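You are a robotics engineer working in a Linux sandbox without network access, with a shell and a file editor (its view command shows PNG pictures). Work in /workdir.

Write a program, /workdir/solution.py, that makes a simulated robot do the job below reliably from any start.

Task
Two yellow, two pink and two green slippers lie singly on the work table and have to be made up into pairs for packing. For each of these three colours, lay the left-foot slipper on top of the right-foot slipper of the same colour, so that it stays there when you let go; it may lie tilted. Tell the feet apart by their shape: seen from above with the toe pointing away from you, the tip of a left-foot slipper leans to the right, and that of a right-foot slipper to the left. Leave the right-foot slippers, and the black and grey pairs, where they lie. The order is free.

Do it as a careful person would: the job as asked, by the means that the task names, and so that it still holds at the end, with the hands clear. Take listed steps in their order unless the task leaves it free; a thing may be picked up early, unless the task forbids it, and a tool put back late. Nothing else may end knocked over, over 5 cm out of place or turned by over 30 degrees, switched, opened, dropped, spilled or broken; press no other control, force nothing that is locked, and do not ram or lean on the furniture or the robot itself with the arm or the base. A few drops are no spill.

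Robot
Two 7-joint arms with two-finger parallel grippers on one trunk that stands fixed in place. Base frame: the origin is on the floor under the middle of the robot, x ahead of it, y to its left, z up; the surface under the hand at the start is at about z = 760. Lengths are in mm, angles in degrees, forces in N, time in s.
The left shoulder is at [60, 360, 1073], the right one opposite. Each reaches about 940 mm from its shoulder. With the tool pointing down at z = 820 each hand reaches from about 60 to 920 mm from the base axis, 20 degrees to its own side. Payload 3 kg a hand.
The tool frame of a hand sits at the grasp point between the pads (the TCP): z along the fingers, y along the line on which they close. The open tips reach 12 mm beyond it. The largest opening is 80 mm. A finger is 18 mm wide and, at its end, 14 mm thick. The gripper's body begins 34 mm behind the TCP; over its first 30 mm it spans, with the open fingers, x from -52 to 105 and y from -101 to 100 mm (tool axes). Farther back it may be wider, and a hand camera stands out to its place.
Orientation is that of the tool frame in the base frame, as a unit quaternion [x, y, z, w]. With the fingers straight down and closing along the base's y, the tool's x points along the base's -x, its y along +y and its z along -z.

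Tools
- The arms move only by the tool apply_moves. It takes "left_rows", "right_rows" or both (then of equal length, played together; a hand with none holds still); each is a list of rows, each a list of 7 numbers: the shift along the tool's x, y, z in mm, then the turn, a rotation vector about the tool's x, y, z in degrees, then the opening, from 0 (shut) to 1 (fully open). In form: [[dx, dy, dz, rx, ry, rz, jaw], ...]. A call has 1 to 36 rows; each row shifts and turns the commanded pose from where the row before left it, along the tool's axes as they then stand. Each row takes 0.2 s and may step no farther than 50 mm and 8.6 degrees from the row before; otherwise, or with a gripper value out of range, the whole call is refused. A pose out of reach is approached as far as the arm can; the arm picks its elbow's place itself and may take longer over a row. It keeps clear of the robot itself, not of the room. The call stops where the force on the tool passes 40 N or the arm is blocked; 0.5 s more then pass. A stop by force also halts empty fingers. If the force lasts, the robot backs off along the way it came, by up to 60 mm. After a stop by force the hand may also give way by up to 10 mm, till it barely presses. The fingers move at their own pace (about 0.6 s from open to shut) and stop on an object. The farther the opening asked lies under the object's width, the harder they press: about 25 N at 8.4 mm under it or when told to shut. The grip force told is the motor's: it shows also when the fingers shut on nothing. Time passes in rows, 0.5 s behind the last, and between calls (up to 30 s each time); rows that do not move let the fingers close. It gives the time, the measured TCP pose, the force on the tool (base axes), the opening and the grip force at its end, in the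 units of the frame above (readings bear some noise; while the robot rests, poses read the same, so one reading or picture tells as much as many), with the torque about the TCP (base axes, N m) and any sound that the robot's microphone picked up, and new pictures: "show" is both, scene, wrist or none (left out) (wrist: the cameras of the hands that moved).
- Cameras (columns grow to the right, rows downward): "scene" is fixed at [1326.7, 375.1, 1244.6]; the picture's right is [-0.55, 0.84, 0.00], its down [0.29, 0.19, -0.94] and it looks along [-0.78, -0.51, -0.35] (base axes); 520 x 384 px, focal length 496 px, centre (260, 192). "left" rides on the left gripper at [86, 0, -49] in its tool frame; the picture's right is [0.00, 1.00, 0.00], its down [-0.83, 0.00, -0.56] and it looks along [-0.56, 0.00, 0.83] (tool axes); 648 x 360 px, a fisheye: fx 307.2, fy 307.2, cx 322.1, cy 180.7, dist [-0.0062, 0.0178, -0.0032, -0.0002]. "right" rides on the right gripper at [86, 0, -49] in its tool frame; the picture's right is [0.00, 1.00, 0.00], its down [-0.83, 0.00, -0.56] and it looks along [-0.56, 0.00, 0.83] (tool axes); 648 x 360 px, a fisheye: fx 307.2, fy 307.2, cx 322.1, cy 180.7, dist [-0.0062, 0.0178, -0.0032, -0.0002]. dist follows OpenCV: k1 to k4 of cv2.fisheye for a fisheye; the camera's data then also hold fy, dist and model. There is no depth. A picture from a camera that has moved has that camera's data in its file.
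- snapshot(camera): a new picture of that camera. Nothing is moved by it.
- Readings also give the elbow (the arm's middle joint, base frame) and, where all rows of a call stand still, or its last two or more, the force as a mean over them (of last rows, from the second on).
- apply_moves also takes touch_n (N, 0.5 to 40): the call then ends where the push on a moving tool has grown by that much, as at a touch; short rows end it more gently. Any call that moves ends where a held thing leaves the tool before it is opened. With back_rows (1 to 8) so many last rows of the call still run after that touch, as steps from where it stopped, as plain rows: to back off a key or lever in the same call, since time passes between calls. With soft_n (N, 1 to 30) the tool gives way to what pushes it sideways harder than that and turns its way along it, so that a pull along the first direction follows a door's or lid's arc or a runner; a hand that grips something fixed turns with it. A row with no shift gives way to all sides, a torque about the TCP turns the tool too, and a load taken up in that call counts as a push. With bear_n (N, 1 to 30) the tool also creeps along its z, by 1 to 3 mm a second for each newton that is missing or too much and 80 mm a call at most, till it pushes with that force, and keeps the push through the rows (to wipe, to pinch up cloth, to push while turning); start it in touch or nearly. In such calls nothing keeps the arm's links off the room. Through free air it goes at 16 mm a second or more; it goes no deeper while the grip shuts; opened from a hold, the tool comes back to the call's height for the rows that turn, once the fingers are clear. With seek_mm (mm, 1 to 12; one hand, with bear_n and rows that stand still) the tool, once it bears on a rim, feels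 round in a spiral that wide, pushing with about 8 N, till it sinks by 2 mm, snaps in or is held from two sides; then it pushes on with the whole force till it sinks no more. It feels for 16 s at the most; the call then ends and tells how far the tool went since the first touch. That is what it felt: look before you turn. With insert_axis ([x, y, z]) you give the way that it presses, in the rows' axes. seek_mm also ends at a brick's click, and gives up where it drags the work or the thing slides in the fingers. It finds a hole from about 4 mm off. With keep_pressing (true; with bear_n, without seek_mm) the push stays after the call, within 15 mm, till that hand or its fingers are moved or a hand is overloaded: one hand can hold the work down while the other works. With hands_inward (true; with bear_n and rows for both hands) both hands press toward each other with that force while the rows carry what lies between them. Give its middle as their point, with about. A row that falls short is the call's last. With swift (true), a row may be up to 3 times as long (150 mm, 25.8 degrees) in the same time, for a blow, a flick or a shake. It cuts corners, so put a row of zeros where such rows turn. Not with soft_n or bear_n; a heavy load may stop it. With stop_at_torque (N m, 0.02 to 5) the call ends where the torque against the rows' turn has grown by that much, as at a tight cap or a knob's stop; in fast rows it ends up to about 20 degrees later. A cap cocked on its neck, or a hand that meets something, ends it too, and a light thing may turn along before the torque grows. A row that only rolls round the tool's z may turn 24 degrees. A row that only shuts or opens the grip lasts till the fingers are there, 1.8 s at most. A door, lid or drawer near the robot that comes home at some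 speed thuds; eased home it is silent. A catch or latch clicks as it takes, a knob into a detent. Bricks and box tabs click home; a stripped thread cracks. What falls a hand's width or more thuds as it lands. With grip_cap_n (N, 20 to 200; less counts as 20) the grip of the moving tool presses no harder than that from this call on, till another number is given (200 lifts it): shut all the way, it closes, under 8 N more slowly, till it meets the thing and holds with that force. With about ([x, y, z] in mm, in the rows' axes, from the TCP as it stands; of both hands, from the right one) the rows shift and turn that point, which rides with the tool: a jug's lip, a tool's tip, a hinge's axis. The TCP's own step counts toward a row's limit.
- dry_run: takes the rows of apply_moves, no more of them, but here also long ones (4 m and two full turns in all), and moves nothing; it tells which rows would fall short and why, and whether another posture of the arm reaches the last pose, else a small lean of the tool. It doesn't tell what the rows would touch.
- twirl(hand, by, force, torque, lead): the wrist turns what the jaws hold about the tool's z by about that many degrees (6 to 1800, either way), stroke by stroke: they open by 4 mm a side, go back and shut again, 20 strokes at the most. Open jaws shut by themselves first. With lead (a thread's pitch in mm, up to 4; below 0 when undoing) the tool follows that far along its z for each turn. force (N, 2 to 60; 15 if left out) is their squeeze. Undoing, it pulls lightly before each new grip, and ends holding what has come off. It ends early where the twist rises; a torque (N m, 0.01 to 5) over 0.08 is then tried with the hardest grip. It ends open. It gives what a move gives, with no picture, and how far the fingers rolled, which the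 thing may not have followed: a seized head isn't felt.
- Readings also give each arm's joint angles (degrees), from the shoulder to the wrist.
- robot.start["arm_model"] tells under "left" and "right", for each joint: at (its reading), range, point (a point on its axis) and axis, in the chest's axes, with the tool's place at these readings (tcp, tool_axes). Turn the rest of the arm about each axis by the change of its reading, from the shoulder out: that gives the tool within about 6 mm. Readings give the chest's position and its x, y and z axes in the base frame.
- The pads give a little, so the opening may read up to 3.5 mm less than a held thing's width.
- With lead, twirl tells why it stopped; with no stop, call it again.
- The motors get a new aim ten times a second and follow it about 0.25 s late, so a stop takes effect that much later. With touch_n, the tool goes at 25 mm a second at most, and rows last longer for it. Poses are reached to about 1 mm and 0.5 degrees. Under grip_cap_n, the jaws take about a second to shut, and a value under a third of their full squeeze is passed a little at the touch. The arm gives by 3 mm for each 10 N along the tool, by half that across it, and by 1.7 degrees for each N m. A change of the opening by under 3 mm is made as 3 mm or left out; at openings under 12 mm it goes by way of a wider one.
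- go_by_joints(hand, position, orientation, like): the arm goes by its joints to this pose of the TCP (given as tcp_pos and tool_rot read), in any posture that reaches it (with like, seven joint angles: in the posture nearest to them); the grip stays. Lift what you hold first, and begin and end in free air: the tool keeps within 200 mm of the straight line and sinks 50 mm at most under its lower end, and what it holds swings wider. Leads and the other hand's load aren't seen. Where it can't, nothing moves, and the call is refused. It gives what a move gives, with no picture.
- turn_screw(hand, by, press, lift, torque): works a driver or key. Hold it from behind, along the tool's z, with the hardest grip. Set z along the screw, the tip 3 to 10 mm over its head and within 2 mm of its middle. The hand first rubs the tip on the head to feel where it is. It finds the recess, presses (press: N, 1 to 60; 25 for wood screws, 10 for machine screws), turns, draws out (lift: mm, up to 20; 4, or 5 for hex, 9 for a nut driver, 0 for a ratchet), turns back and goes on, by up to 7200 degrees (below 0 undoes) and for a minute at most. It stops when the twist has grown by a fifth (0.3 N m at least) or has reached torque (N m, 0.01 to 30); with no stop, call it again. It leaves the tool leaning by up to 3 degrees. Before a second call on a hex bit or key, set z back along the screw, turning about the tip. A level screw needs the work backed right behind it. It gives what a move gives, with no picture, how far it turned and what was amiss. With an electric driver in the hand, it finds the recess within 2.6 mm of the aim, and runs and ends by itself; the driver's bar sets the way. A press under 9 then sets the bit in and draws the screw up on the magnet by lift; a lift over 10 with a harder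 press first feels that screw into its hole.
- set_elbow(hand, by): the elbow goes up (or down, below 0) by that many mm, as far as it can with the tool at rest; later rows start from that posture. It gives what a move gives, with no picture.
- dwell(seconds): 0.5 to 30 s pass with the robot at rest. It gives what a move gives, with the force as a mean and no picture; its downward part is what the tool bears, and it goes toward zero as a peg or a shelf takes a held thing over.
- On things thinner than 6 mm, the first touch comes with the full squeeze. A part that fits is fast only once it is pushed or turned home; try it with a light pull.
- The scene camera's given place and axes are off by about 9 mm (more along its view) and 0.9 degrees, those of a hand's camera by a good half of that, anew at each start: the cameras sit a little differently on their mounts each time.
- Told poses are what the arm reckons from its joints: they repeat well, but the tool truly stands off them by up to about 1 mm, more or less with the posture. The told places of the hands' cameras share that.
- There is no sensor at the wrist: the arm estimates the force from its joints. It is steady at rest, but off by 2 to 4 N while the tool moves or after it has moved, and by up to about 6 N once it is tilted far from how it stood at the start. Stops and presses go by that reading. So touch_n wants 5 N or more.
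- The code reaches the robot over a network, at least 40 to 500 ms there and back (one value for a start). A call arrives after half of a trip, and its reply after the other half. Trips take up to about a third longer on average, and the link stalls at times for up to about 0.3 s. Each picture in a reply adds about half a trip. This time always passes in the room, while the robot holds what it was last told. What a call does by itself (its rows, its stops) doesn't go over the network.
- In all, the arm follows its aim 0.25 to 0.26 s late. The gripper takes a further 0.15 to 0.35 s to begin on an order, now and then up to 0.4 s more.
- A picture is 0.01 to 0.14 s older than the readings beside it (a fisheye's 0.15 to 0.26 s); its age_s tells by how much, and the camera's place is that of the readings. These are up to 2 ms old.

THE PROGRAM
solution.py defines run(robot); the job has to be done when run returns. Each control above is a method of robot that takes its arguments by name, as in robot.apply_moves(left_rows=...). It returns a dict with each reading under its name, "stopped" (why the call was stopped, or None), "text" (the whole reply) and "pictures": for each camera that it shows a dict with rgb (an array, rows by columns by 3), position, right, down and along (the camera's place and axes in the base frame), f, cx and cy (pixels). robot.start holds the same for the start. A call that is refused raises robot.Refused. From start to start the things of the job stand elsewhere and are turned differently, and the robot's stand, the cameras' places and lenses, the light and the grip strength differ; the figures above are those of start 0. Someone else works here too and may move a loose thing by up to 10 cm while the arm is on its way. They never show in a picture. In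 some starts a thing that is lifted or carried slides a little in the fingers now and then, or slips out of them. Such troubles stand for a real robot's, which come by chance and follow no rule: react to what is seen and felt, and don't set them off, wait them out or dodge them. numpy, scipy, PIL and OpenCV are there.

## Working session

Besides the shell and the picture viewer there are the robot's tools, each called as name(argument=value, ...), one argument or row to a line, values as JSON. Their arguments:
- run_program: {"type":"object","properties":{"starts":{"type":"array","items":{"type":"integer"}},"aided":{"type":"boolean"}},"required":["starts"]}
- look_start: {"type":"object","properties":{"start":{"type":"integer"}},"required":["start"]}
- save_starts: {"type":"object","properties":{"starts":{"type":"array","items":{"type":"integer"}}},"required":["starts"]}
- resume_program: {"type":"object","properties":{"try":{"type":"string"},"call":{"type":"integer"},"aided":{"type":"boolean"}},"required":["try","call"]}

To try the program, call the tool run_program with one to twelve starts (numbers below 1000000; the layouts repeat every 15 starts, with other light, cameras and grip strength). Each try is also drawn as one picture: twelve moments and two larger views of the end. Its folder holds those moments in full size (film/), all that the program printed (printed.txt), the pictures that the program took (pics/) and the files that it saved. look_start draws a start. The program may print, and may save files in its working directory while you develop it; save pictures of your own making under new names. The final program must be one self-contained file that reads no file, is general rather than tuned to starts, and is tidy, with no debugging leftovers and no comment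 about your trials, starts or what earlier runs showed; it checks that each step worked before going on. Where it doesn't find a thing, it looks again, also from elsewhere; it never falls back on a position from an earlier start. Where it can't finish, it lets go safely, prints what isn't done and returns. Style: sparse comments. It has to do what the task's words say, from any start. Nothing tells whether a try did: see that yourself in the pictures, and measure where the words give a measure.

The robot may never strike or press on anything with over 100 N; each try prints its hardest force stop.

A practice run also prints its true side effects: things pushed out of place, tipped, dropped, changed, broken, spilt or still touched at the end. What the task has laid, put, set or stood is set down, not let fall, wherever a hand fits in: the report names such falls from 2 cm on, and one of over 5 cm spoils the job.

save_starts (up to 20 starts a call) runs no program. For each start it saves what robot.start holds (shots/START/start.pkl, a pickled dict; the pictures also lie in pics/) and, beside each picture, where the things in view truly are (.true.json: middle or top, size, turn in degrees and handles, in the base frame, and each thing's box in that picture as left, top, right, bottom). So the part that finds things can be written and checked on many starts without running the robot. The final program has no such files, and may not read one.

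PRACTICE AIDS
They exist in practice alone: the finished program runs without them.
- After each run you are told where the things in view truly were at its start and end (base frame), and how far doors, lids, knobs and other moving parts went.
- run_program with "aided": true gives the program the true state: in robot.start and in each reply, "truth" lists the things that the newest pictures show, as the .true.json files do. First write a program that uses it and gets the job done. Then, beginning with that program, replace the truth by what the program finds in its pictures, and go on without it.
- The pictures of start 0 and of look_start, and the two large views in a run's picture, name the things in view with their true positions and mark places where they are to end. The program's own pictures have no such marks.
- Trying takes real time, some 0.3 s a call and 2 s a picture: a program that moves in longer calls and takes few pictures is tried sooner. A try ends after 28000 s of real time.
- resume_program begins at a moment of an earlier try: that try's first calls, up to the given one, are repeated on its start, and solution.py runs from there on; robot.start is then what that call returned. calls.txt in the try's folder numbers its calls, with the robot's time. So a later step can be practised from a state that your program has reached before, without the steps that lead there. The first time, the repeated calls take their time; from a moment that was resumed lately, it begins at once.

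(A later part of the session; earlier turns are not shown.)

View /workdir/runs/053_start610/film.png

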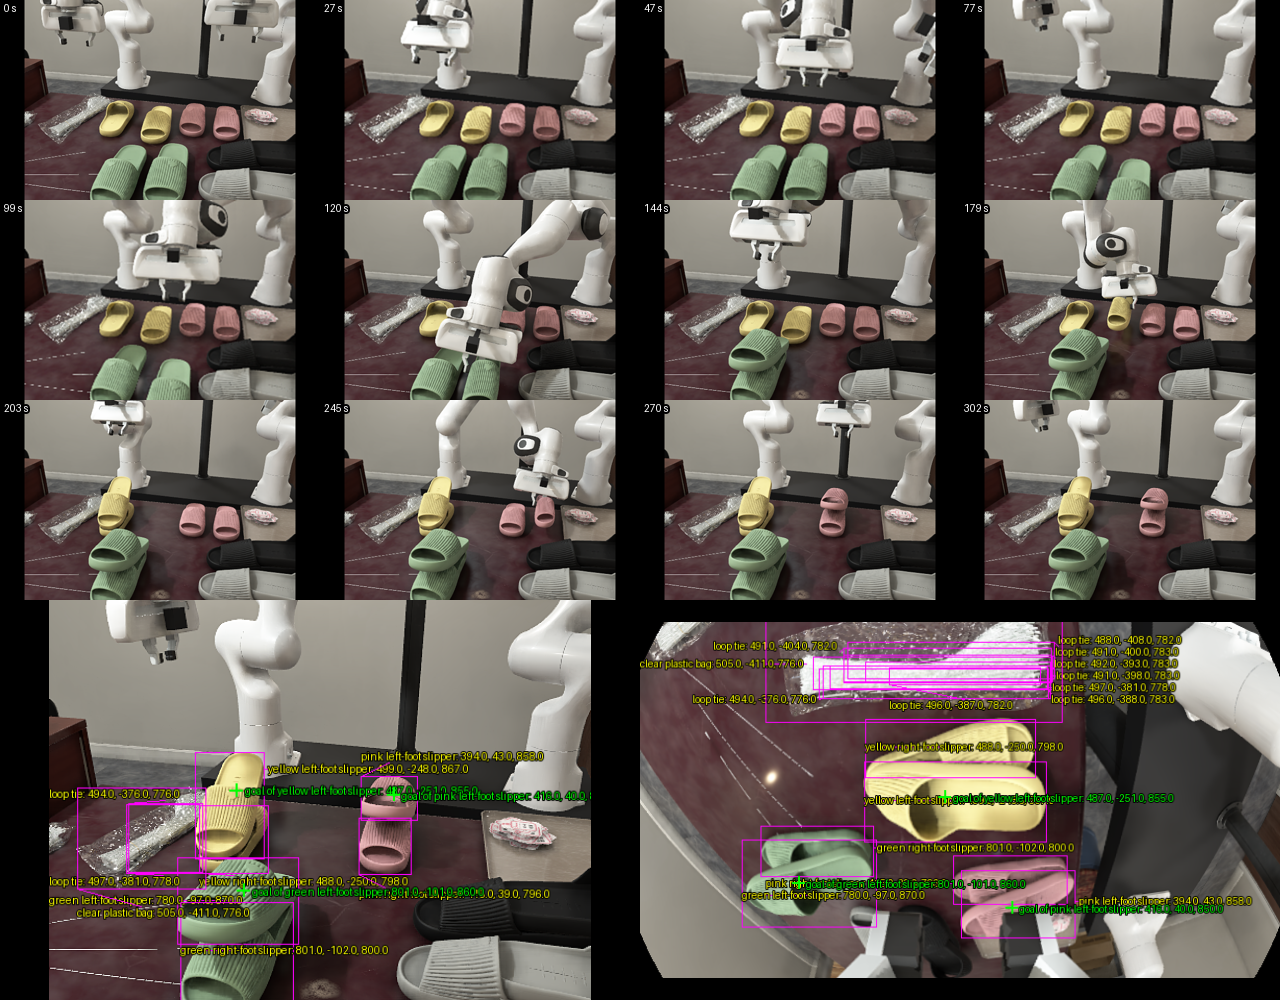

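run_program(
  starts=[612,613,614,622,629,637,644,7321,18853,52210,247786,830519],
)

```text
start 612: the program ran to its end; ended at 253 s after 170 calls; force stops 0; side effects: none; picture: runs/054_start612/film.png
truly, at the start (base frame, mm): yellow left-foot slipper middle [508.0, -36.0, 798.0], turned -81.0 degrees; yellow right-foot slipper middle [499.0, -192.0, 798.0], turned -78.0 degrees; pink left-foot slipper middle [413.0, 208.0, 796.0], turned -84.0 degrees; pink right-foot slipper middle [427.0, 83.0, 796.0], turned -84.0 degrees; green left-foot slipper middle [768.0, 86.0, 800.0], turned -84.0 degrees; green right-foot slipper middle [784.0, -54.0, 800.0], turned -84.0 degrees; black right-foot slipper middle [633.0, 310.0, 801.0], turned -168.0 degrees; black left-foot slipper middle [610.0, 420.0, 832.0], turned 12.0 degrees; loop tie middle [529.0, -339.0, 782.0]; loop tie middle [529.0, -340.0, 783.0]; loop tie middle [530.0, -333.0, 778.0]; loop tie middle [526.0, -328.0, 776.0]; loop tie middle [525.0, -346.0, 783.0]; loop tie middle [524.0, -350.0, 783.0]; loop tie middle [525.0, -352.0, 783.0]; loop tie middle [525.0, -356.0, 782.0]
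truly, at the end (base frame, mm): yellow left-foot slipper middle [474.0, -190.0, 863.0], turned -78.0 degrees; yellow right-foot slipper middle [500.0, -193.0, 798.0], turned -78.0 degrees; pink left-foot slipper middle [405.0, 81.0, 857.0], turned -83.0 degrees; pink right-foot slipper middle [428.0, 83.0, 796.0], turned -84.0 degrees; green left-foot slipper middle [763.0, -51.0, 870.0], turned -86.0 degrees; green right-foot slipper middle [784.0, -54.0, 800.0], turned -84.0 degrees; loop tie middle [522.0, -360.0, 782.0]; loop tie middle [525.0, -356.0, 782.0]; loop tie middle [524.0, -350.0, 783.0]; loop tie middle [525.0, -352.0, 783.0]; loop tie middle [525.0, -346.0, 783.0]; loop tie middle [529.0, -340.0, 783.0]; loop tie middle [529.0, -339.0, 782.0]; black left-foot slipper middle [610.0, 420.0, 832.0], turned 12.0 degrees; clear plastic bag middle [539.0, -362.0, 777.0]; loop tie middle [530.0, -333.0, 778.0]
green pair: done
yellow pair: done
pink pair: done

start 613: the program ran to its end; ended at 292 s after 201 calls; force stops 0; side effects: none; picture: runs/054_start613/film.png
truly, at the start (base frame, mm): yellow left-foot slipper middle [530.0, -61.0, 798.0], turned -93.0 degrees; yellow right-foot slipper middle [416.0, -189.0, 798.0], turned -100.0 degrees; pink left-foot slipper middle [489.0, 197.0, 796.0], turned -96.0 degrees; pink right-foot slipper middle [476.0, 72.0, 796.0], turned -96.0 degrees; green left-foot slipper middle [811.0, 3.0, 800.0], turned -96.0 degrees; green right-foot slipper middle [796.0, -138.0, 800.0], turned -96.0 degrees; black left-foot slipper middle [726.0, 363.0, 832.0], turned 0.0 degrees; black right-foot slipper middle [726.0, 250.0, 801.0], turned -180.0 degrees; beige tray middle [486.0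, 383.0, 767.0], turned -96.0 degrees; hang tag middle [433.0, 339.0, 773.0], turned -131.0 degrees; hang tag middle [434.0, 348.0, 772.0], turned 59.0 degrees; hang tag middle [439.0, 337.0, 765.0], turned 76.0 degrees; hang tag middle [445.0, 349.0, 766.0], turned -122.0 degrees; hang tag middle [434.0, 365.0, 772.0], turned 97.0 degrees; hang tag middle [418.0, 340.0, 775.0], turned -64.0 degrees; hang tag middle [413.0, 329.0, 774.0], turned -10.0 degrees
truly, at the end (base frame, mm): yellow left-foot slipper middle [394.0, -180.0, 864.0], turned -101.0 degrees; yellow right-foot slipper middle [416.0, -189.0, 798.0], turned -100.0 degrees; pink left-foot slipper middle [457.0, 79.0, 858.0], turned -97.0 degrees; pink right-foot slipper middle [477.0, 72.0, 796.0], turned -96.0 degrees; green left-foot slipper middle [776.0, -133.0, 870.0], turned -101.0 degrees; green right-foot slipper middle [797.0, -142.0, 800.0], turned -98.0 degrees; loop tie middle [475.0, -381.0, 782.0]; loop tie middle [480.0, -372.0, 783.0]; loop tie middle [480.0, -374.0, 783.0]; loop tie middle [479.0, -378.0, 782.0]; loop tie middle [482.0, -368.0, 783.0]; loop tie middle [487.0, -364.0, 783.0]; loop tie middle [487.0, -362.0, 782.0]; clear plastic bag middle [492.0, -387.0, 777.0]; hang tag middle [415.0, 355.0, 777.0], turned 80.0 degrees; loop tie middle [489.0, -356.0, 778.0]
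a green slipper has been moved
green pair: done
yellow pair: done
pink pair: done

start 614: the program ran to its end; ended at 249 s after 175 calls; force stops 0; side effects: none; picture: runs/054_start614/film.png
truly, at the start (base frame, mm): yellow left-foot slipper middle [524.0, -122.0, 798.0], turned -81.0 degrees; yellow right-foot slipper middle [496.0, -230.0, 798.0], turned -85.0 degrees; pink left-foot slipper middle [432.0, 122.0, 796.0], turned -84.0 degrees; pink right-foot slipper middle [445.0, -3.0, 796.0], turned -84.0 degrees; green left-foot slipper middle [786.0, -2.0, 800.0], turned -84.0 degrees; green right-foot slipper middle [881.0, -119.0, 800.0], turned 93.0 degrees; black left-foot slipper middle [630.0, 333.0, 832.0], turned 12.0 degrees; black right-foot slipper middle [653.0, 223.0, 801.0], turned -168.0 degrees; grey left-foot slipper middle [790.0, 327.0, 829.0], turned 3.0 degrees; grey right-foot slipper middle [796.0, 219.0, 800.0], turned -177.0 degrees; loop tie middle [544.0, -426.0, 782.0]; loop tie middle [544.0, -427.0, 783.0]; loop tie middle [545.0, -419.0, 778.0]; loop tie middle [541.0, -415.0, 776.0]; loop tie middle [540.0, -432.0, 783.0]; loop tie middle [539.0, -437.0, 783.0]
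truly, at the end (base frame, mm): yellow left-foot slipper middle [480.0, -224.0, 865.0], turned -85.0 degrees; yellow right-foot slipper middle [498.0, -231.0, 798.0], turned -85.0 degrees; pink left-foot slipper middle [424.0, -1.0, 858.0], turned -86.0 degrees; pink right-foot slipper middle [445.0, -3.0, 796.0], turned -84.0 degrees; green left-foot slipper middle [893.0, -120.0, 873.0], turned -90.0 degrees; green right-foot slipper middle [881.0, -119.0, 800.0], turned 93.0 degrees; loop tie middle [540.0, -432.0, 783.0]; loop tie middle [539.0, -437.0, 783.0]; loop tie middle [544.0, -427.0, 783.0]; loop tie middle [544.0, -426.0, 782.0]; loop tie middle [539.0, -439.0, 783.0]; loop tie middle [539.0, -443.0, 782.0]; loop tie middle [536.0, -447.0, 782.0]; loop tie middle [545.0, -419.0, 778.0]; loop tie middle [541.0, -415.0, 776.0]; clear plastic bag middle [554.0, -449.0, 777.0]
truly, parts that move: spray bottle trigger turns from 0 (shut) to 20 (open) degrees: -0 at the start, -0 to -0 on the way, -0 at the end
green pair: done
yellow pair: done
pink pair: done

start 622: the program ran to its end; ended at 474 s after 244 calls; force stops 0; side effects: none; picture: runs/054_start622/film.png
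truly, at the start (base frame, mm): yellow left-foot slipper middle [483.0, -5.0, 798.0], turned -81.0 degrees; yellow right-foot slipper middle [456.0, -113.0, 798.0], turned -85.0 degrees; pink left-foot slipper middle [390.0, 239.0, 796.0], turned -84.0 degrees; pink right-foot slipper middle [403.0, 114.0, 796.0], turned -84.0 degrees; green left-foot slipper middle [800.0, 126.0, 800.0], turned 101.0 degrees; green right-foot slipper middle [848.0, -46.0, 801.0], turned 114.0 degrees; black right-foot slipper middle [610.0, 340.0, 801.0], turned -168.0 degrees; black left-foot slipper middle [587.0, 450.0, 832.0], turned 12.0 degrees; loop tie middle [504.0, -310.0, 783.0]; loop tie middle [504.0, -309.0, 782.0]; loop tie middle [505.0, -302.0, 778.0]; loop tie middle [500.0, -315.0, 783.0]; loop tie middle [499.0, -319.0, 783.0]; loop tie middle [501.0, -298.0, 776.0]; loop tie middle [500.0, -321.0, 783.0]; loop tie middle [500.0, -326.0, 782.0]
truly, at the end (base frame, mm): yellow left-foot slipper middle [434.0, -110.0, 864.0], turned -84.0 degrees; yellow right-foot slipper middle [456.0, -113.0, 798.0], turned -85.0 degrees; pink left-foot slipper middle [381.0, 113.0, 857.0], turned -83.0 degrees; pink right-foot slipper middle [404.0, 115.0, 796.0], turned -84.0 degrees; green left-foot slipper middle [858.0, -42.0, 873.0], turned -66.0 degrees; green right-foot slipper middle [848.0, -47.0, 800.0], turned 115.0 degrees; loop tie middle [497.0, -330.0, 782.0]; black left-foot slipper middle [587.0, 450.0, 832.0], turned 12.0 degrees; loop tie middle [500.0, -326.0, 782.0]; loop tie middle [500.0, -321.0, 783.0]; loop tie middle [499.0, -319.0, 783.0]; loop tie middle [500.0, -315.0, 783.0]; loop tie middle [504.0, -310.0, 783.0]; loop tie middle [504.0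, -309.0, 782.0]; clear plastic bag middle [514.0, -331.0, 777.0]; loop tie middle [505.0, -302.0, 778.0]
truly, parts that move: spray bottle trigger turns from 0 (shut) to 20 (open) degrees: -0 at the start, -0 to -0 on the way, -0 at the end
green pair: done
yellow pair: done
pink pair: done

start 629: the program ran to its end; ended at 286 s after 201 calls; force stops 0; side effects: none; picture: runs/054_start629/film.png
truly, at the start (base frame, mm): yellow left-foot slipper middle [524.0, -122.0, 798.0], turned -81.0 degrees; yellow right-foot slipper middle [496.0, -230.0, 798.0], turned -85.0 degrees; pink left-foot slipper middle [432.0, 122.0, 796.0], turned -84.0 degrees; pink right-foot slipper middle [445.0, -3.0, 796.0], turned -84.0 degrees; green left-foot slipper middle [786.0, -2.0, 800.0], turned -84.0 degrees; green right-foot slipper middle [881.0, -119.0, 800.0], turned 93.0 degrees; black right-foot slipper middle [653.0, 223.0, 801.0], turned -168.0 degrees; black left-foot slipper middle [630.0, 333.0, 832.0], turned 12.0 degrees; grey right-foot slipper middle [796.0, 219.0, 800.0], turned -177.0 degrees; grey left-foot slipper middle [790.0, 327.0, 829.0], turned 3.0 degrees; loop tie middle [544.0, -426.0, 782.0]; loop tie middle [541.0, -415.0, 776.0]; loop tie middle [544.0, -427.0, 783.0]; loop tie middle [545.0, -419.0, 778.0]; loop tie middle [540.0, -432.0, 783.0]; loop tie middle [539.0, -437.0, 783.0]
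truly, at the end (base frame, mm): yellow left-foot slipper middle [474.0, -229.0, 863.0], turned -86.0 degrees; yellow right-foot slipper middle [498.0, -232.0, 798.0], turned -85.0 degrees; pink left-foot slipper middle [423.0, 0.0, 857.0], turned -86.0 degrees; pink right-foot slipper middle [445.0, -3.0, 796.0], turned -84.0 degrees; green left-foot slipper middle [892.0, -126.0, 873.0], turned -89.0 degrees; green right-foot slipper middle [880.0, -119.0, 800.0], turned 93.0 degrees; loop tie middle [540.0, -432.0, 783.0]; loop tie middle [539.0, -437.0, 783.0]; loop tie middle [539.0, -439.0, 783.0]; loop tie middle [544.0, -427.0, 783.0]; loop tie middle [544.0, -426.0, 782.0]; loop tie middle [539.0, -443.0, 782.0]; loop tie middle [536.0, -447.0, 782.0]; loop tie middle [545.0, -419.0, 778.0]; loop tie middle [541.0, -415.0, 776.0]; clear plastic bag middle [554.0, -449.0, 777.0]
truly, parts that move: spray bottle trigger turns from 0 (shut) to 20 (open) degrees: -0 at the start, -0 to -0 on the way, -0 at the end
a pink slipper has been moved
green pair: done
yellow pair: done
pink pair: done

start 637: the program ran to its end; ended at 308 s after 215 calls; force stops 0; side effects: none; picture: runs/054_start637/film.png
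truly, at the start (base frame, mm): yellow left-foot slipper middle [483.0, -5.0, 798.0], turned -81.0 degrees; yellow right-foot slipper middle [456.0, -113.0, 798.0], turned -85.0 degrees; pink left-foot slipper middle [390.0, 239.0, 796.0], turned -84.0 degrees; pink right-foot slipper middle [403.0, 114.0, 796.0], turned -84.0 degrees; green left-foot slipper middle [800.0, 126.0, 800.0], turned 101.0 degrees; green right-foot slipper middle [848.0, -46.0, 801.0], turned 114.0 degrees; black left-foot slipper middle [587.0, 450.0, 832.0], turned 12.0 degrees; black right-foot slipper middle [610.0, 340.0, 801.0], turned -168.0 degrees; loop tie middle [504.0, -309.0, 782.0]; loop tie middle [504.0, -310.0, 783.0]; loop tie middle [505.0, -302.0, 778.0]; beige tray middle [348.0, 420.0, 767.0], turned -84.0 degrees; loop tie middle [501.0, -298.0, 776.0]; hang tag middle [304.0, 366.0, 773.0], turned -119.0 degrees; hang tag middle [304.0, 375.0, 772.0], turned 71.0 degrees; hang tag middle [311.0, 366.0, 765.0], turned 88.0 degrees
truly, at the end (base frame, mm): yellow left-foot slipper middle [434.0, -109.0, 864.0], turned -86.0 degrees; yellow right-foot slipper middle [457.0, -113.0, 798.0], turned -85.0 degrees; pink left-foot slipper middle [381.0, 116.0, 858.0], turned -86.0 degrees; pink right-foot slipper middle [404.0, 114.0, 796.0], turned -84.0 degrees; green left-foot slipper middle [858.0, -42.0, 873.0], turned -66.0 degrees; green right-foot slipper middle [848.0, -47.0, 800.0], turned 114.0 degrees; loop tie middle [497.0, -330.0, 782.0]; loop tie middle [500.0, -326.0, 782.0]; loop tie middle [500.0, -321.0, 783.0]; loop tie middle [499.0, -319.0, 783.0]; black left-foot slipper middle [587.0, 450.0, 832.0], turned 12.0 degrees; loop tie middle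 [500.0, -315.0, 783.0]; loop tie middle [504.0, -310.0, 783.0]; loop tie middle [504.0, -309.0, 782.0]; clear plastic bag middle [514.0, -331.0, 777.0]; loop tie middle [505.0, -302.0, 778.0]
truly, parts that move: spray bottle trigger turns from 0 (shut) to 20 (open) degrees: -0 at the start, -0 to -0 on the way, -0 at the end
green pair: done
yellow pair: done
pink pair: done

start 644: the program ran to its end; ended at 247 s after 175 calls; force stops 0; side effects: none; picture: runs/054_start644/film.png
truly, at the start (base frame, mm): yellow left-foot slipper middle [524.0, -122.0, 798.0], turned -81.0 degrees; yellow right-foot slipper middle [496.0, -230.0, 798.0], turned -85.0 degrees; pink left-foot slipper middle [432.0, 122.0, 796.0], turned -84.0 degrees; pink right-foot slipper middle [445.0, -3.0, 796.0], turned -84.0 degrees; green left-foot slipper middle [786.0, -2.0, 800.0], turned -84.0 degrees; green right-foot slipper middle [881.0, -119.0, 800.0], turned 93.0 degrees; loop tie middle [544.0, -426.0, 782.0]; loop tie middle [544.0, -427.0, 783.0]; loop tie middle [541.0, -415.0, 776.0]; loop tie middle [540.0, -432.0, 783.0]; loop tie middle [545.0, -419.0, 778.0]; loop tie middle [539.0, -437.0, 783.0]; loop tie middle [539.0, -439.0, 783.0]; loop tie middle [539.0, -443.0, 782.0]; loop tie middle [536.0, -447.0, 782.0]; tie bundle middle [536.0, -435.0, 772.0]
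truly, at the end (base frame, mm): yellow left-foot slipper middle [472.0, -226.0, 863.0], turned -85.0 degrees; yellow right-foot slipper middle [497.0, -231.0, 798.0], turned -85.0 degrees; pink left-foot slipper middle [423.0, 0.0, 858.0], turned -87.0 degrees; pink right-foot slipper middle [445.0, -3.0, 796.0], turned -84.0 degrees; green left-foot slipper middle [893.0, -114.0, 872.0], turned -89.0 degrees; green right-foot slipper middle [881.0, -119.0, 800.0], turned 93.0 degrees; loop tie middle [540.0, -432.0, 783.0]; loop tie middle [539.0, -437.0, 783.0]; loop tie middle [544.0, -427.0, 783.0]; loop tie middle [539.0, -439.0, 783.0]; loop tie middle [544.0, -426.0, 782.0]; loop tie middle [539.0, -443.0, 782.0]; loop tie middle [536.0, -447.0, 782.0]; loop tie middle [545.0, -419.0, 778.0]; loop tie middle [541.0, -415.0, 776.0]; clear plastic bag middle [554.0, -449.0, 777.0]
truly, parts that move: spray bottle trigger turns from 0 (shut) to 20 (open) degrees: -0 at the start, -0 to -0 on the way, -0 at the end
green pair: done
yellow pair: done
pink pair: done

start 7321: the program ran to its end; ended at 232 s after 168 calls; force stops 0; side effects: none; picture: runs/054_start7321/film.png
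truly, at the start (base frame, mm): yellow left-foot slipper middle [506.0, -48.0, 798.0], turned -82.0 degrees; yellow right-foot slipper middle [415.0, -206.0, 798.0], turned 86.0 degrees; pink left-foot slipper middle [414.0, 198.0, 796.0], turned -85.0 degrees; pink right-foot slipper middle [426.0, 72.0, 796.0], turned -85.0 degrees; green left-foot slipper middle [768.0, 71.0, 800.0], turned -85.0 degrees; green right-foot slipper middle [781.0, -70.0, 800.0], turned -85.0 degrees; loop tie middle [523.0, -351.0, 782.0]; loop tie middle [523.0, -352.0, 783.0]; loop tie middle [524.0, -344.0, 778.0]; loop tie middle [519.0, -357.0, 783.0]; loop tie middle [521.0, -340.0, 776.0]; loop tie middle [518.0, -362.0, 783.0]; loop tie middle [519.0, -364.0, 783.0]; loop tie middle [519.0, -368.0, 782.0]; loop tie middle [516.0, -372.0, 782.0]; clear plastic bag middle [533.0, -374.0, 777.0]
truly, at the end (base frame, mm): yellow left-foot slipper middle [426.0, -207.0, 867.0], turned -94.0 degrees; yellow right-foot slipper middle [414.0, -206.0, 798.0], turned 86.0 degrees; pink left-foot slipper middle [406.0, 71.0, 858.0], turned -84.0 degrees; pink right-foot slipper middle [427.0, 72.0, 796.0], turned -85.0 degrees; green left-foot slipper middle [760.0, -70.0, 870.0], turned -85.0 degrees; green right-foot slipper middle [782.0, -70.0, 800.0], turned -84.0 degrees; loop tie middle [516.0, -372.0, 782.0]; loop tie middle [518.0, -362.0, 783.0]; loop tie middle [519.0, -364.0, 783.0]; loop tie middle [519.0, -368.0, 782.0]; loop tie middle [519.0, -357.0, 783.0]; loop tie middle [523.0, -352.0, 783.0]; loop tie middle [523.0, -351.0, 782.0]; clear plastic bag middle [533.0, -374.0, 777.0]; loop tie middle [524.0, -344.0, 778.0]; black left-foot slipper middle [614.0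, 407.0, 832.0], turned 11.0 degrees
green pair: done
yellow pair: done
pink pair: done

start 18853: the program ran to its end; ended at 260 s after 170 calls; force stops 0; side effects: none; picture: runs/054_start18853/film.png
truly, at the start (base frame, mm): yellow left-foot slipper middle [530.0, -61.0, 798.0], turned -93.0 degrees; yellow right-foot slipper middle [416.0, -189.0, 798.0], turned -100.0 degrees; pink left-foot slipper middle [489.0, 197.0, 796.0], turned -96.0 degrees; pink right-foot slipper middle [476.0, 72.0, 796.0], turned -96.0 degrees; green left-foot slipper middle [811.0, 3.0, 800.0], turned -96.0 degrees; green right-foot slipper middle [796.0, -138.0, 800.0], turned -96.0 degrees; loop tie middle [487.0, -364.0, 783.0]; loop tie middle [487.0, -362.0, 782.0]; loop tie middle [482.0, -368.0, 783.0]; loop tie middle [480.0, -372.0, 783.0]; loop tie middle [480.0, -374.0, 783.0]; loop tie middle [479.0, -378.0, 782.0]; loop tie middle [489.0, -356.0, 778.0]; loop tie middle [475.0, -381.0, 782.0]; loop tie middle [487.0, -351.0, 776.0]; clear plastic bag middle [492.0, -387.0, 777.0]
truly, at the end (base frame, mm): yellow left-foot slipper middle [395.0, -178.0, 864.0], turned -101.0 degrees; yellow right-foot slipper middle [416.0, -190.0, 798.0], turned -100.0 degrees; pink left-foot slipper middle [456.0, 79.0, 858.0], turned -98.0 degrees; pink right-foot slipper middle [477.0, 72.0, 796.0], turned -96.0 degrees; green left-foot slipper middle [775.0, -130.0, 869.0], turned -98.0 degrees; green right-foot slipper middle [796.0, -138.0, 800.0], turned -96.0 degrees; loop tie middle [475.0, -381.0, 782.0]; loop tie middle [480.0, -372.0, 783.0]; loop tie middle [480.0, -374.0, 783.0]; loop tie middle [479.0, -378.0, 782.0]; loop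 tie middle [482.0, -368.0, 783.0]; loop tie middle [487.0, -364.0, 783.0]; loop tie middle [487.0, -362.0, 782.0]; clear plastic bag middle [492.0, -387.0, 777.0]; loop tie middle [489.0, -356.0, 778.0]; hang tag middle [415.0, 355.0, 777.0], turned 80.0 degrees
green pair: done
yellow pair: done
pink pair: done

start 52210: the program ran to its end; ended at 375 s after 199 calls; force stops 0; side effects: none; picture: runs/054_start52210/film.png
truly, at the start (base frame, mm): yellow left-foot slipper middle [490.0, -83.0, 798.0], turned -84.0 degrees; yellow right-foot slipper middle [488.0, -250.0, 798.0], turned 98.0 degrees; pink left-foot slipper middle [408.0, 165.0, 796.0], turned -87.0 degrees; pink right-foot slipper middle [415.0, 39.0, 796.0], turned -87.0 degrees; green left-foot slipper middle [757.0, 25.0, 800.0], turned -87.0 degrees; green right-foot slipper middle [801.0, -101.0, 800.0], turned -89.0 degrees; loop tie middle [496.0, -387.0, 782.0]; loop tie middle [494.0, -376.0, 776.0]; loop tie middle [497.0, -381.0, 778.0]; loop tie middle [496.0, -388.0, 783.0]; loop tie middle [492.0, -393.0, 783.0]; loop tie middle [491.0, -398.0, 783.0]; loop tie middle [491.0, -400.0, 783.0]; loop tie middle [491.0, -404.0, 782.0]; loop tie middle [488.0, -408.0, 782.0]; tie bundle middle [488.0, -396.0, 772.0]
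truly, at the end (base frame, mm): yellow left-foot slipper middle [499.0, -248.0, 867.0], turned -82.0 degrees; yellow right-foot slipper middle [487.0, -250.0, 798.0], turned 98.0 degrees; pink left-foot slipper middle [395.0, 39.0, 857.0], turned -87.0 degrees; pink right-foot slipper middle [417.0, 40.0, 796.0], turned -87.0 degrees; green left-foot slipper middle [780.0, -97.0, 870.0], turned -91.0 degrees; green right-foot slipper middle [802.0, -101.0, 800.0], turned -89.0 degrees; loop tie middle [491.0, -398.0, 783.0]; loop tie middle [492.0, -393.0, 783.0]; loop tie middle [491.0, -400.0, 783.0]; loop tie middle [491.0, -404.0, 782.0]; loop tie middle [488.0, -408.0, 782.0]; loop tie middle [496.0, -388.0, 783.0]; loop tie middle [496.0, -387.0, 782.0]; loop tie middle [497.0, -381.0, 778.0]; loop tie middle [494.0, -376.0, 776.0]; clear plastic bag middle [505.0, -410.0, 776.0]
a yellow slipper has been moved
green pair: done
yellow pair: done
pink pair: done

start 247786: the program ran to its end; ended at 270 s after 168 calls; force stops 0; side effects: none; picture: runs/054_start247786/film.png
truly, at the start (base frame, mm): yellow left-foot slipper middle [506.0, -48.0, 798.0], turned -82.0 degrees; yellow right-foot slipper middle [415.0, -206.0, 798.0], turned 86.0 degrees; pink left-foot slipper middle [414.0, 198.0, 796.0], turned -85.0 degrees; pink right-foot slipper middle [426.0, 72.0, 796.0], turned -85.0 degrees; green left-foot slipper middle [768.0, 71.0, 800.0], turned -85.0 degrees; green right-foot slipper middle [781.0, -70.0, 800.0], turned -85.0 degrees; loop tie middle [523.0, -351.0, 782.0]; loop tie middle [523.0, -352.0, 783.0]; loop tie middle [519.0, -357.0, 783.0]; loop tie middle [524.0, -344.0, 778.0]; loop tie middle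 [518.0, -362.0, 783.0]; loop tie middle [519.0, -364.0, 783.0]; loop tie middle [521.0, -340.0, 776.0]; loop tie middle [519.0, -368.0, 782.0]; loop tie middle [516.0, -372.0, 782.0]; clear plastic bag middle [533.0, -374.0, 777.0]
truly, at the end (base frame, mm): yellow left-foot slipper middle [427.0, -203.0, 866.0], turned -95.0 degrees; yellow right-foot slipper middle [414.0, -207.0, 798.0], turned 86.0 degrees; pink left-foot slipper middle [405.0, 77.0, 858.0], turned -85.0 degrees; pink right-foot slipper middle [427.0, 72.0, 796.0], turned -84.0 degrees; green left-foot slipper middle [760.0, -69.0, 870.0], turned -85.0 degrees; green right-foot slipper middle [782.0, -69.0, 800.0], turned -84.0 degrees; loop tie middle [516.0, -372.0, 782.0]; loop tie middle [518.0, -362.0, 783.0]; loop tie middle [519.0, -364.0, 783.0]; loop tie middle [519.0, -368.0, 782.0]; loop tie middle [519.0, -357.0, 783.0]; loop tie middle [523.0, -352.0, 783.0]; loop tie middle [523.0, -351.0, 782.0]; clear plastic bag middle [533.0, -374.0, 777.0]; black left-foot slipper middle [614.0, 407.0, 832.0], turned 11.0 degrees; loop tie middle [524.0, -344.0, 778.0]
green pair: done
yellow pair: done
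pink pair: done

start 830519: the program ran to its end; ended at 240 s after 170 calls; force stops 0; side effects: none; picture: runs/054_start830519/film.png
truly, at the start (base frame, mm): yellow left-foot slipper middle [524.0, -122.0, 798.0], turned -81.0 degrees; yellow right-foot slipper middle [496.0, -230.0, 798.0], turned -85.0 degrees; pink left-foot slipper middle [432.0, 122.0, 796.0], turned -84.0 degrees; pink right-foot slipper middle [445.0, -3.0, 796.0], turned -84.0 degrees; green left-foot slipper middle [786.0, -2.0, 800.0], turned -84.0 degrees; green right-foot slipper middle [881.0, -119.0, 800.0], turned 93.0 degrees; black right-foot slipper middle [653.0, 223.0, 801.0], turned -168.0 degrees; black left-foot slipper middle [630.0, 333.0, 832.0], turned 12.0 degrees; grey right-foot slipper middle [796.0, 219.0, 800.0], turned -177.0 degrees; grey left-foot slipper middle [790.0, 327.0, 829.0], turned 3.0 degrees; loop tie middle [541.0, -415.0, 776.0]; loop tie middle [544.0, -426.0, 782.0]; loop tie middle [544.0, -427.0, 783.0]; loop tie middle [545.0, -419.0, 778.0]; loop tie middle [540.0, -432.0, 783.0]; loop tie middle [539.0, -437.0, 783.0]
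truly, at the end (base frame, mm): yellow left-foot slipper middle [474.0, -223.0, 864.0], turned -85.0 degrees; yellow right-foot slipper middle [497.0, -231.0, 798.0], turned -85.0 degrees; pink left-foot slipper middle [425.0, -5.0, 858.0], turned -85.0 degrees; pink right-foot slipper middle [444.0, -3.0, 796.0], turned -84.0 degrees; green left-foot slipper middle [893.0, -119.0, 873.0], turned -88.0 degrees; green right-foot slipper middle [881.0, -119.0, 800.0], turned 94.0 degrees; loop tie middle [540.0, -432.0, 783.0]; loop tie middle [539.0, -437.0, 783.0]; loop tie middle [544.0, -427.0, 783.0]; loop tie middle [539.0, -439.0, 783.0]; loop tie middle [544.0, -426.0, 782.0]; loop tie middle [539.0, -443.0, 782.0]; loop tie middle [536.0, -447.0, 782.0]; loop tie middle [545.0, -419.0, 778.0]; loop tie middle [541.0, -415.0, 776.0]; clear plastic bag middle [554.0, -449.0, 777.0]
truly, parts that move: spray bottle trigger turns from 0 (shut) to 20 (open) degrees: -0 at the start, -0 to -0 on the way, -0 at the end
green pair: done
yellow pair: done
pink pair: done
```

```bash
cd /workdir && md5sum solution.py && wc -l solution.py && python3 -m py_compile solution.py && echo compiled && grep -nE "open\(|pickle|imwrite|\.save\(|truth|np\.load|import " solution.py; grep -n "#" solution.py | head -60; ls runs | tail -30
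```

```text
5a6c2f8bb7742f31c66de3b79d4d4cc5  solution.py
1136 solution.py
compiled
2:import contextlib
3:import copy
4:import itertools
6:import cv2
7:import numpy as np
8:from scipy.interpolate import CubicSpline
9:from scipy.ndimage import gaussian_filter, gaussian_filter1d, label, map_coordinates
10:from scipy.spatial import cKDTree
11:from scipy.spatial.transform import Rotation
12:from scipy.special import expit
19:MATCH = 0.4  # the least share of a slipper's outline that has to lie on edges in the pictures
21:CHROMA = {'green': (-0.15, -0.18), 'yellow': (0.07, -0.36), 'pink': (0.29, 0.02)}  # log R/G, log B/G
63:# Shape of a left-foot slipper, 254 mm long: x to the toe, y to its left, z up from the sole.
115:SQUASH = 0.3  # the share of its width that the foam loses in a grip
182:    # The table has the hue of pink, but is darker.
501:# The hands
503:FLIP = np.diag([1.0, -1.0, -1.0])  # fingers down, camera on the side of +x
505:CAMERA_DIP = 56  # how steeply the camera looks down when the fingers point down
709:# Planning
719:APEX = np.array([12.0, -3.0, 76.0])  # the strap's highest point
720:# By the tool's lean toward the toe: x, y and z of the pinch on the strap's wall, and the tool's roll.
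895:# The job
983:        # No single grip does it: set the slipper down where and how the next grip can.
050_start6
051_start90412
052_start18
052_start19
052_start21
052_start3
053_start600
053_start601
053_start602
053_start603
053_start604
053_start605
053_start606
053_start607
053_start608
053_start609
053_start610
053_start611
054_start18853
054_start247786
054_start52210
054_start612
054_start613
054_start614
054_start622
054_start629
054_start637
054_start644
054_start7321
054_start830519
```

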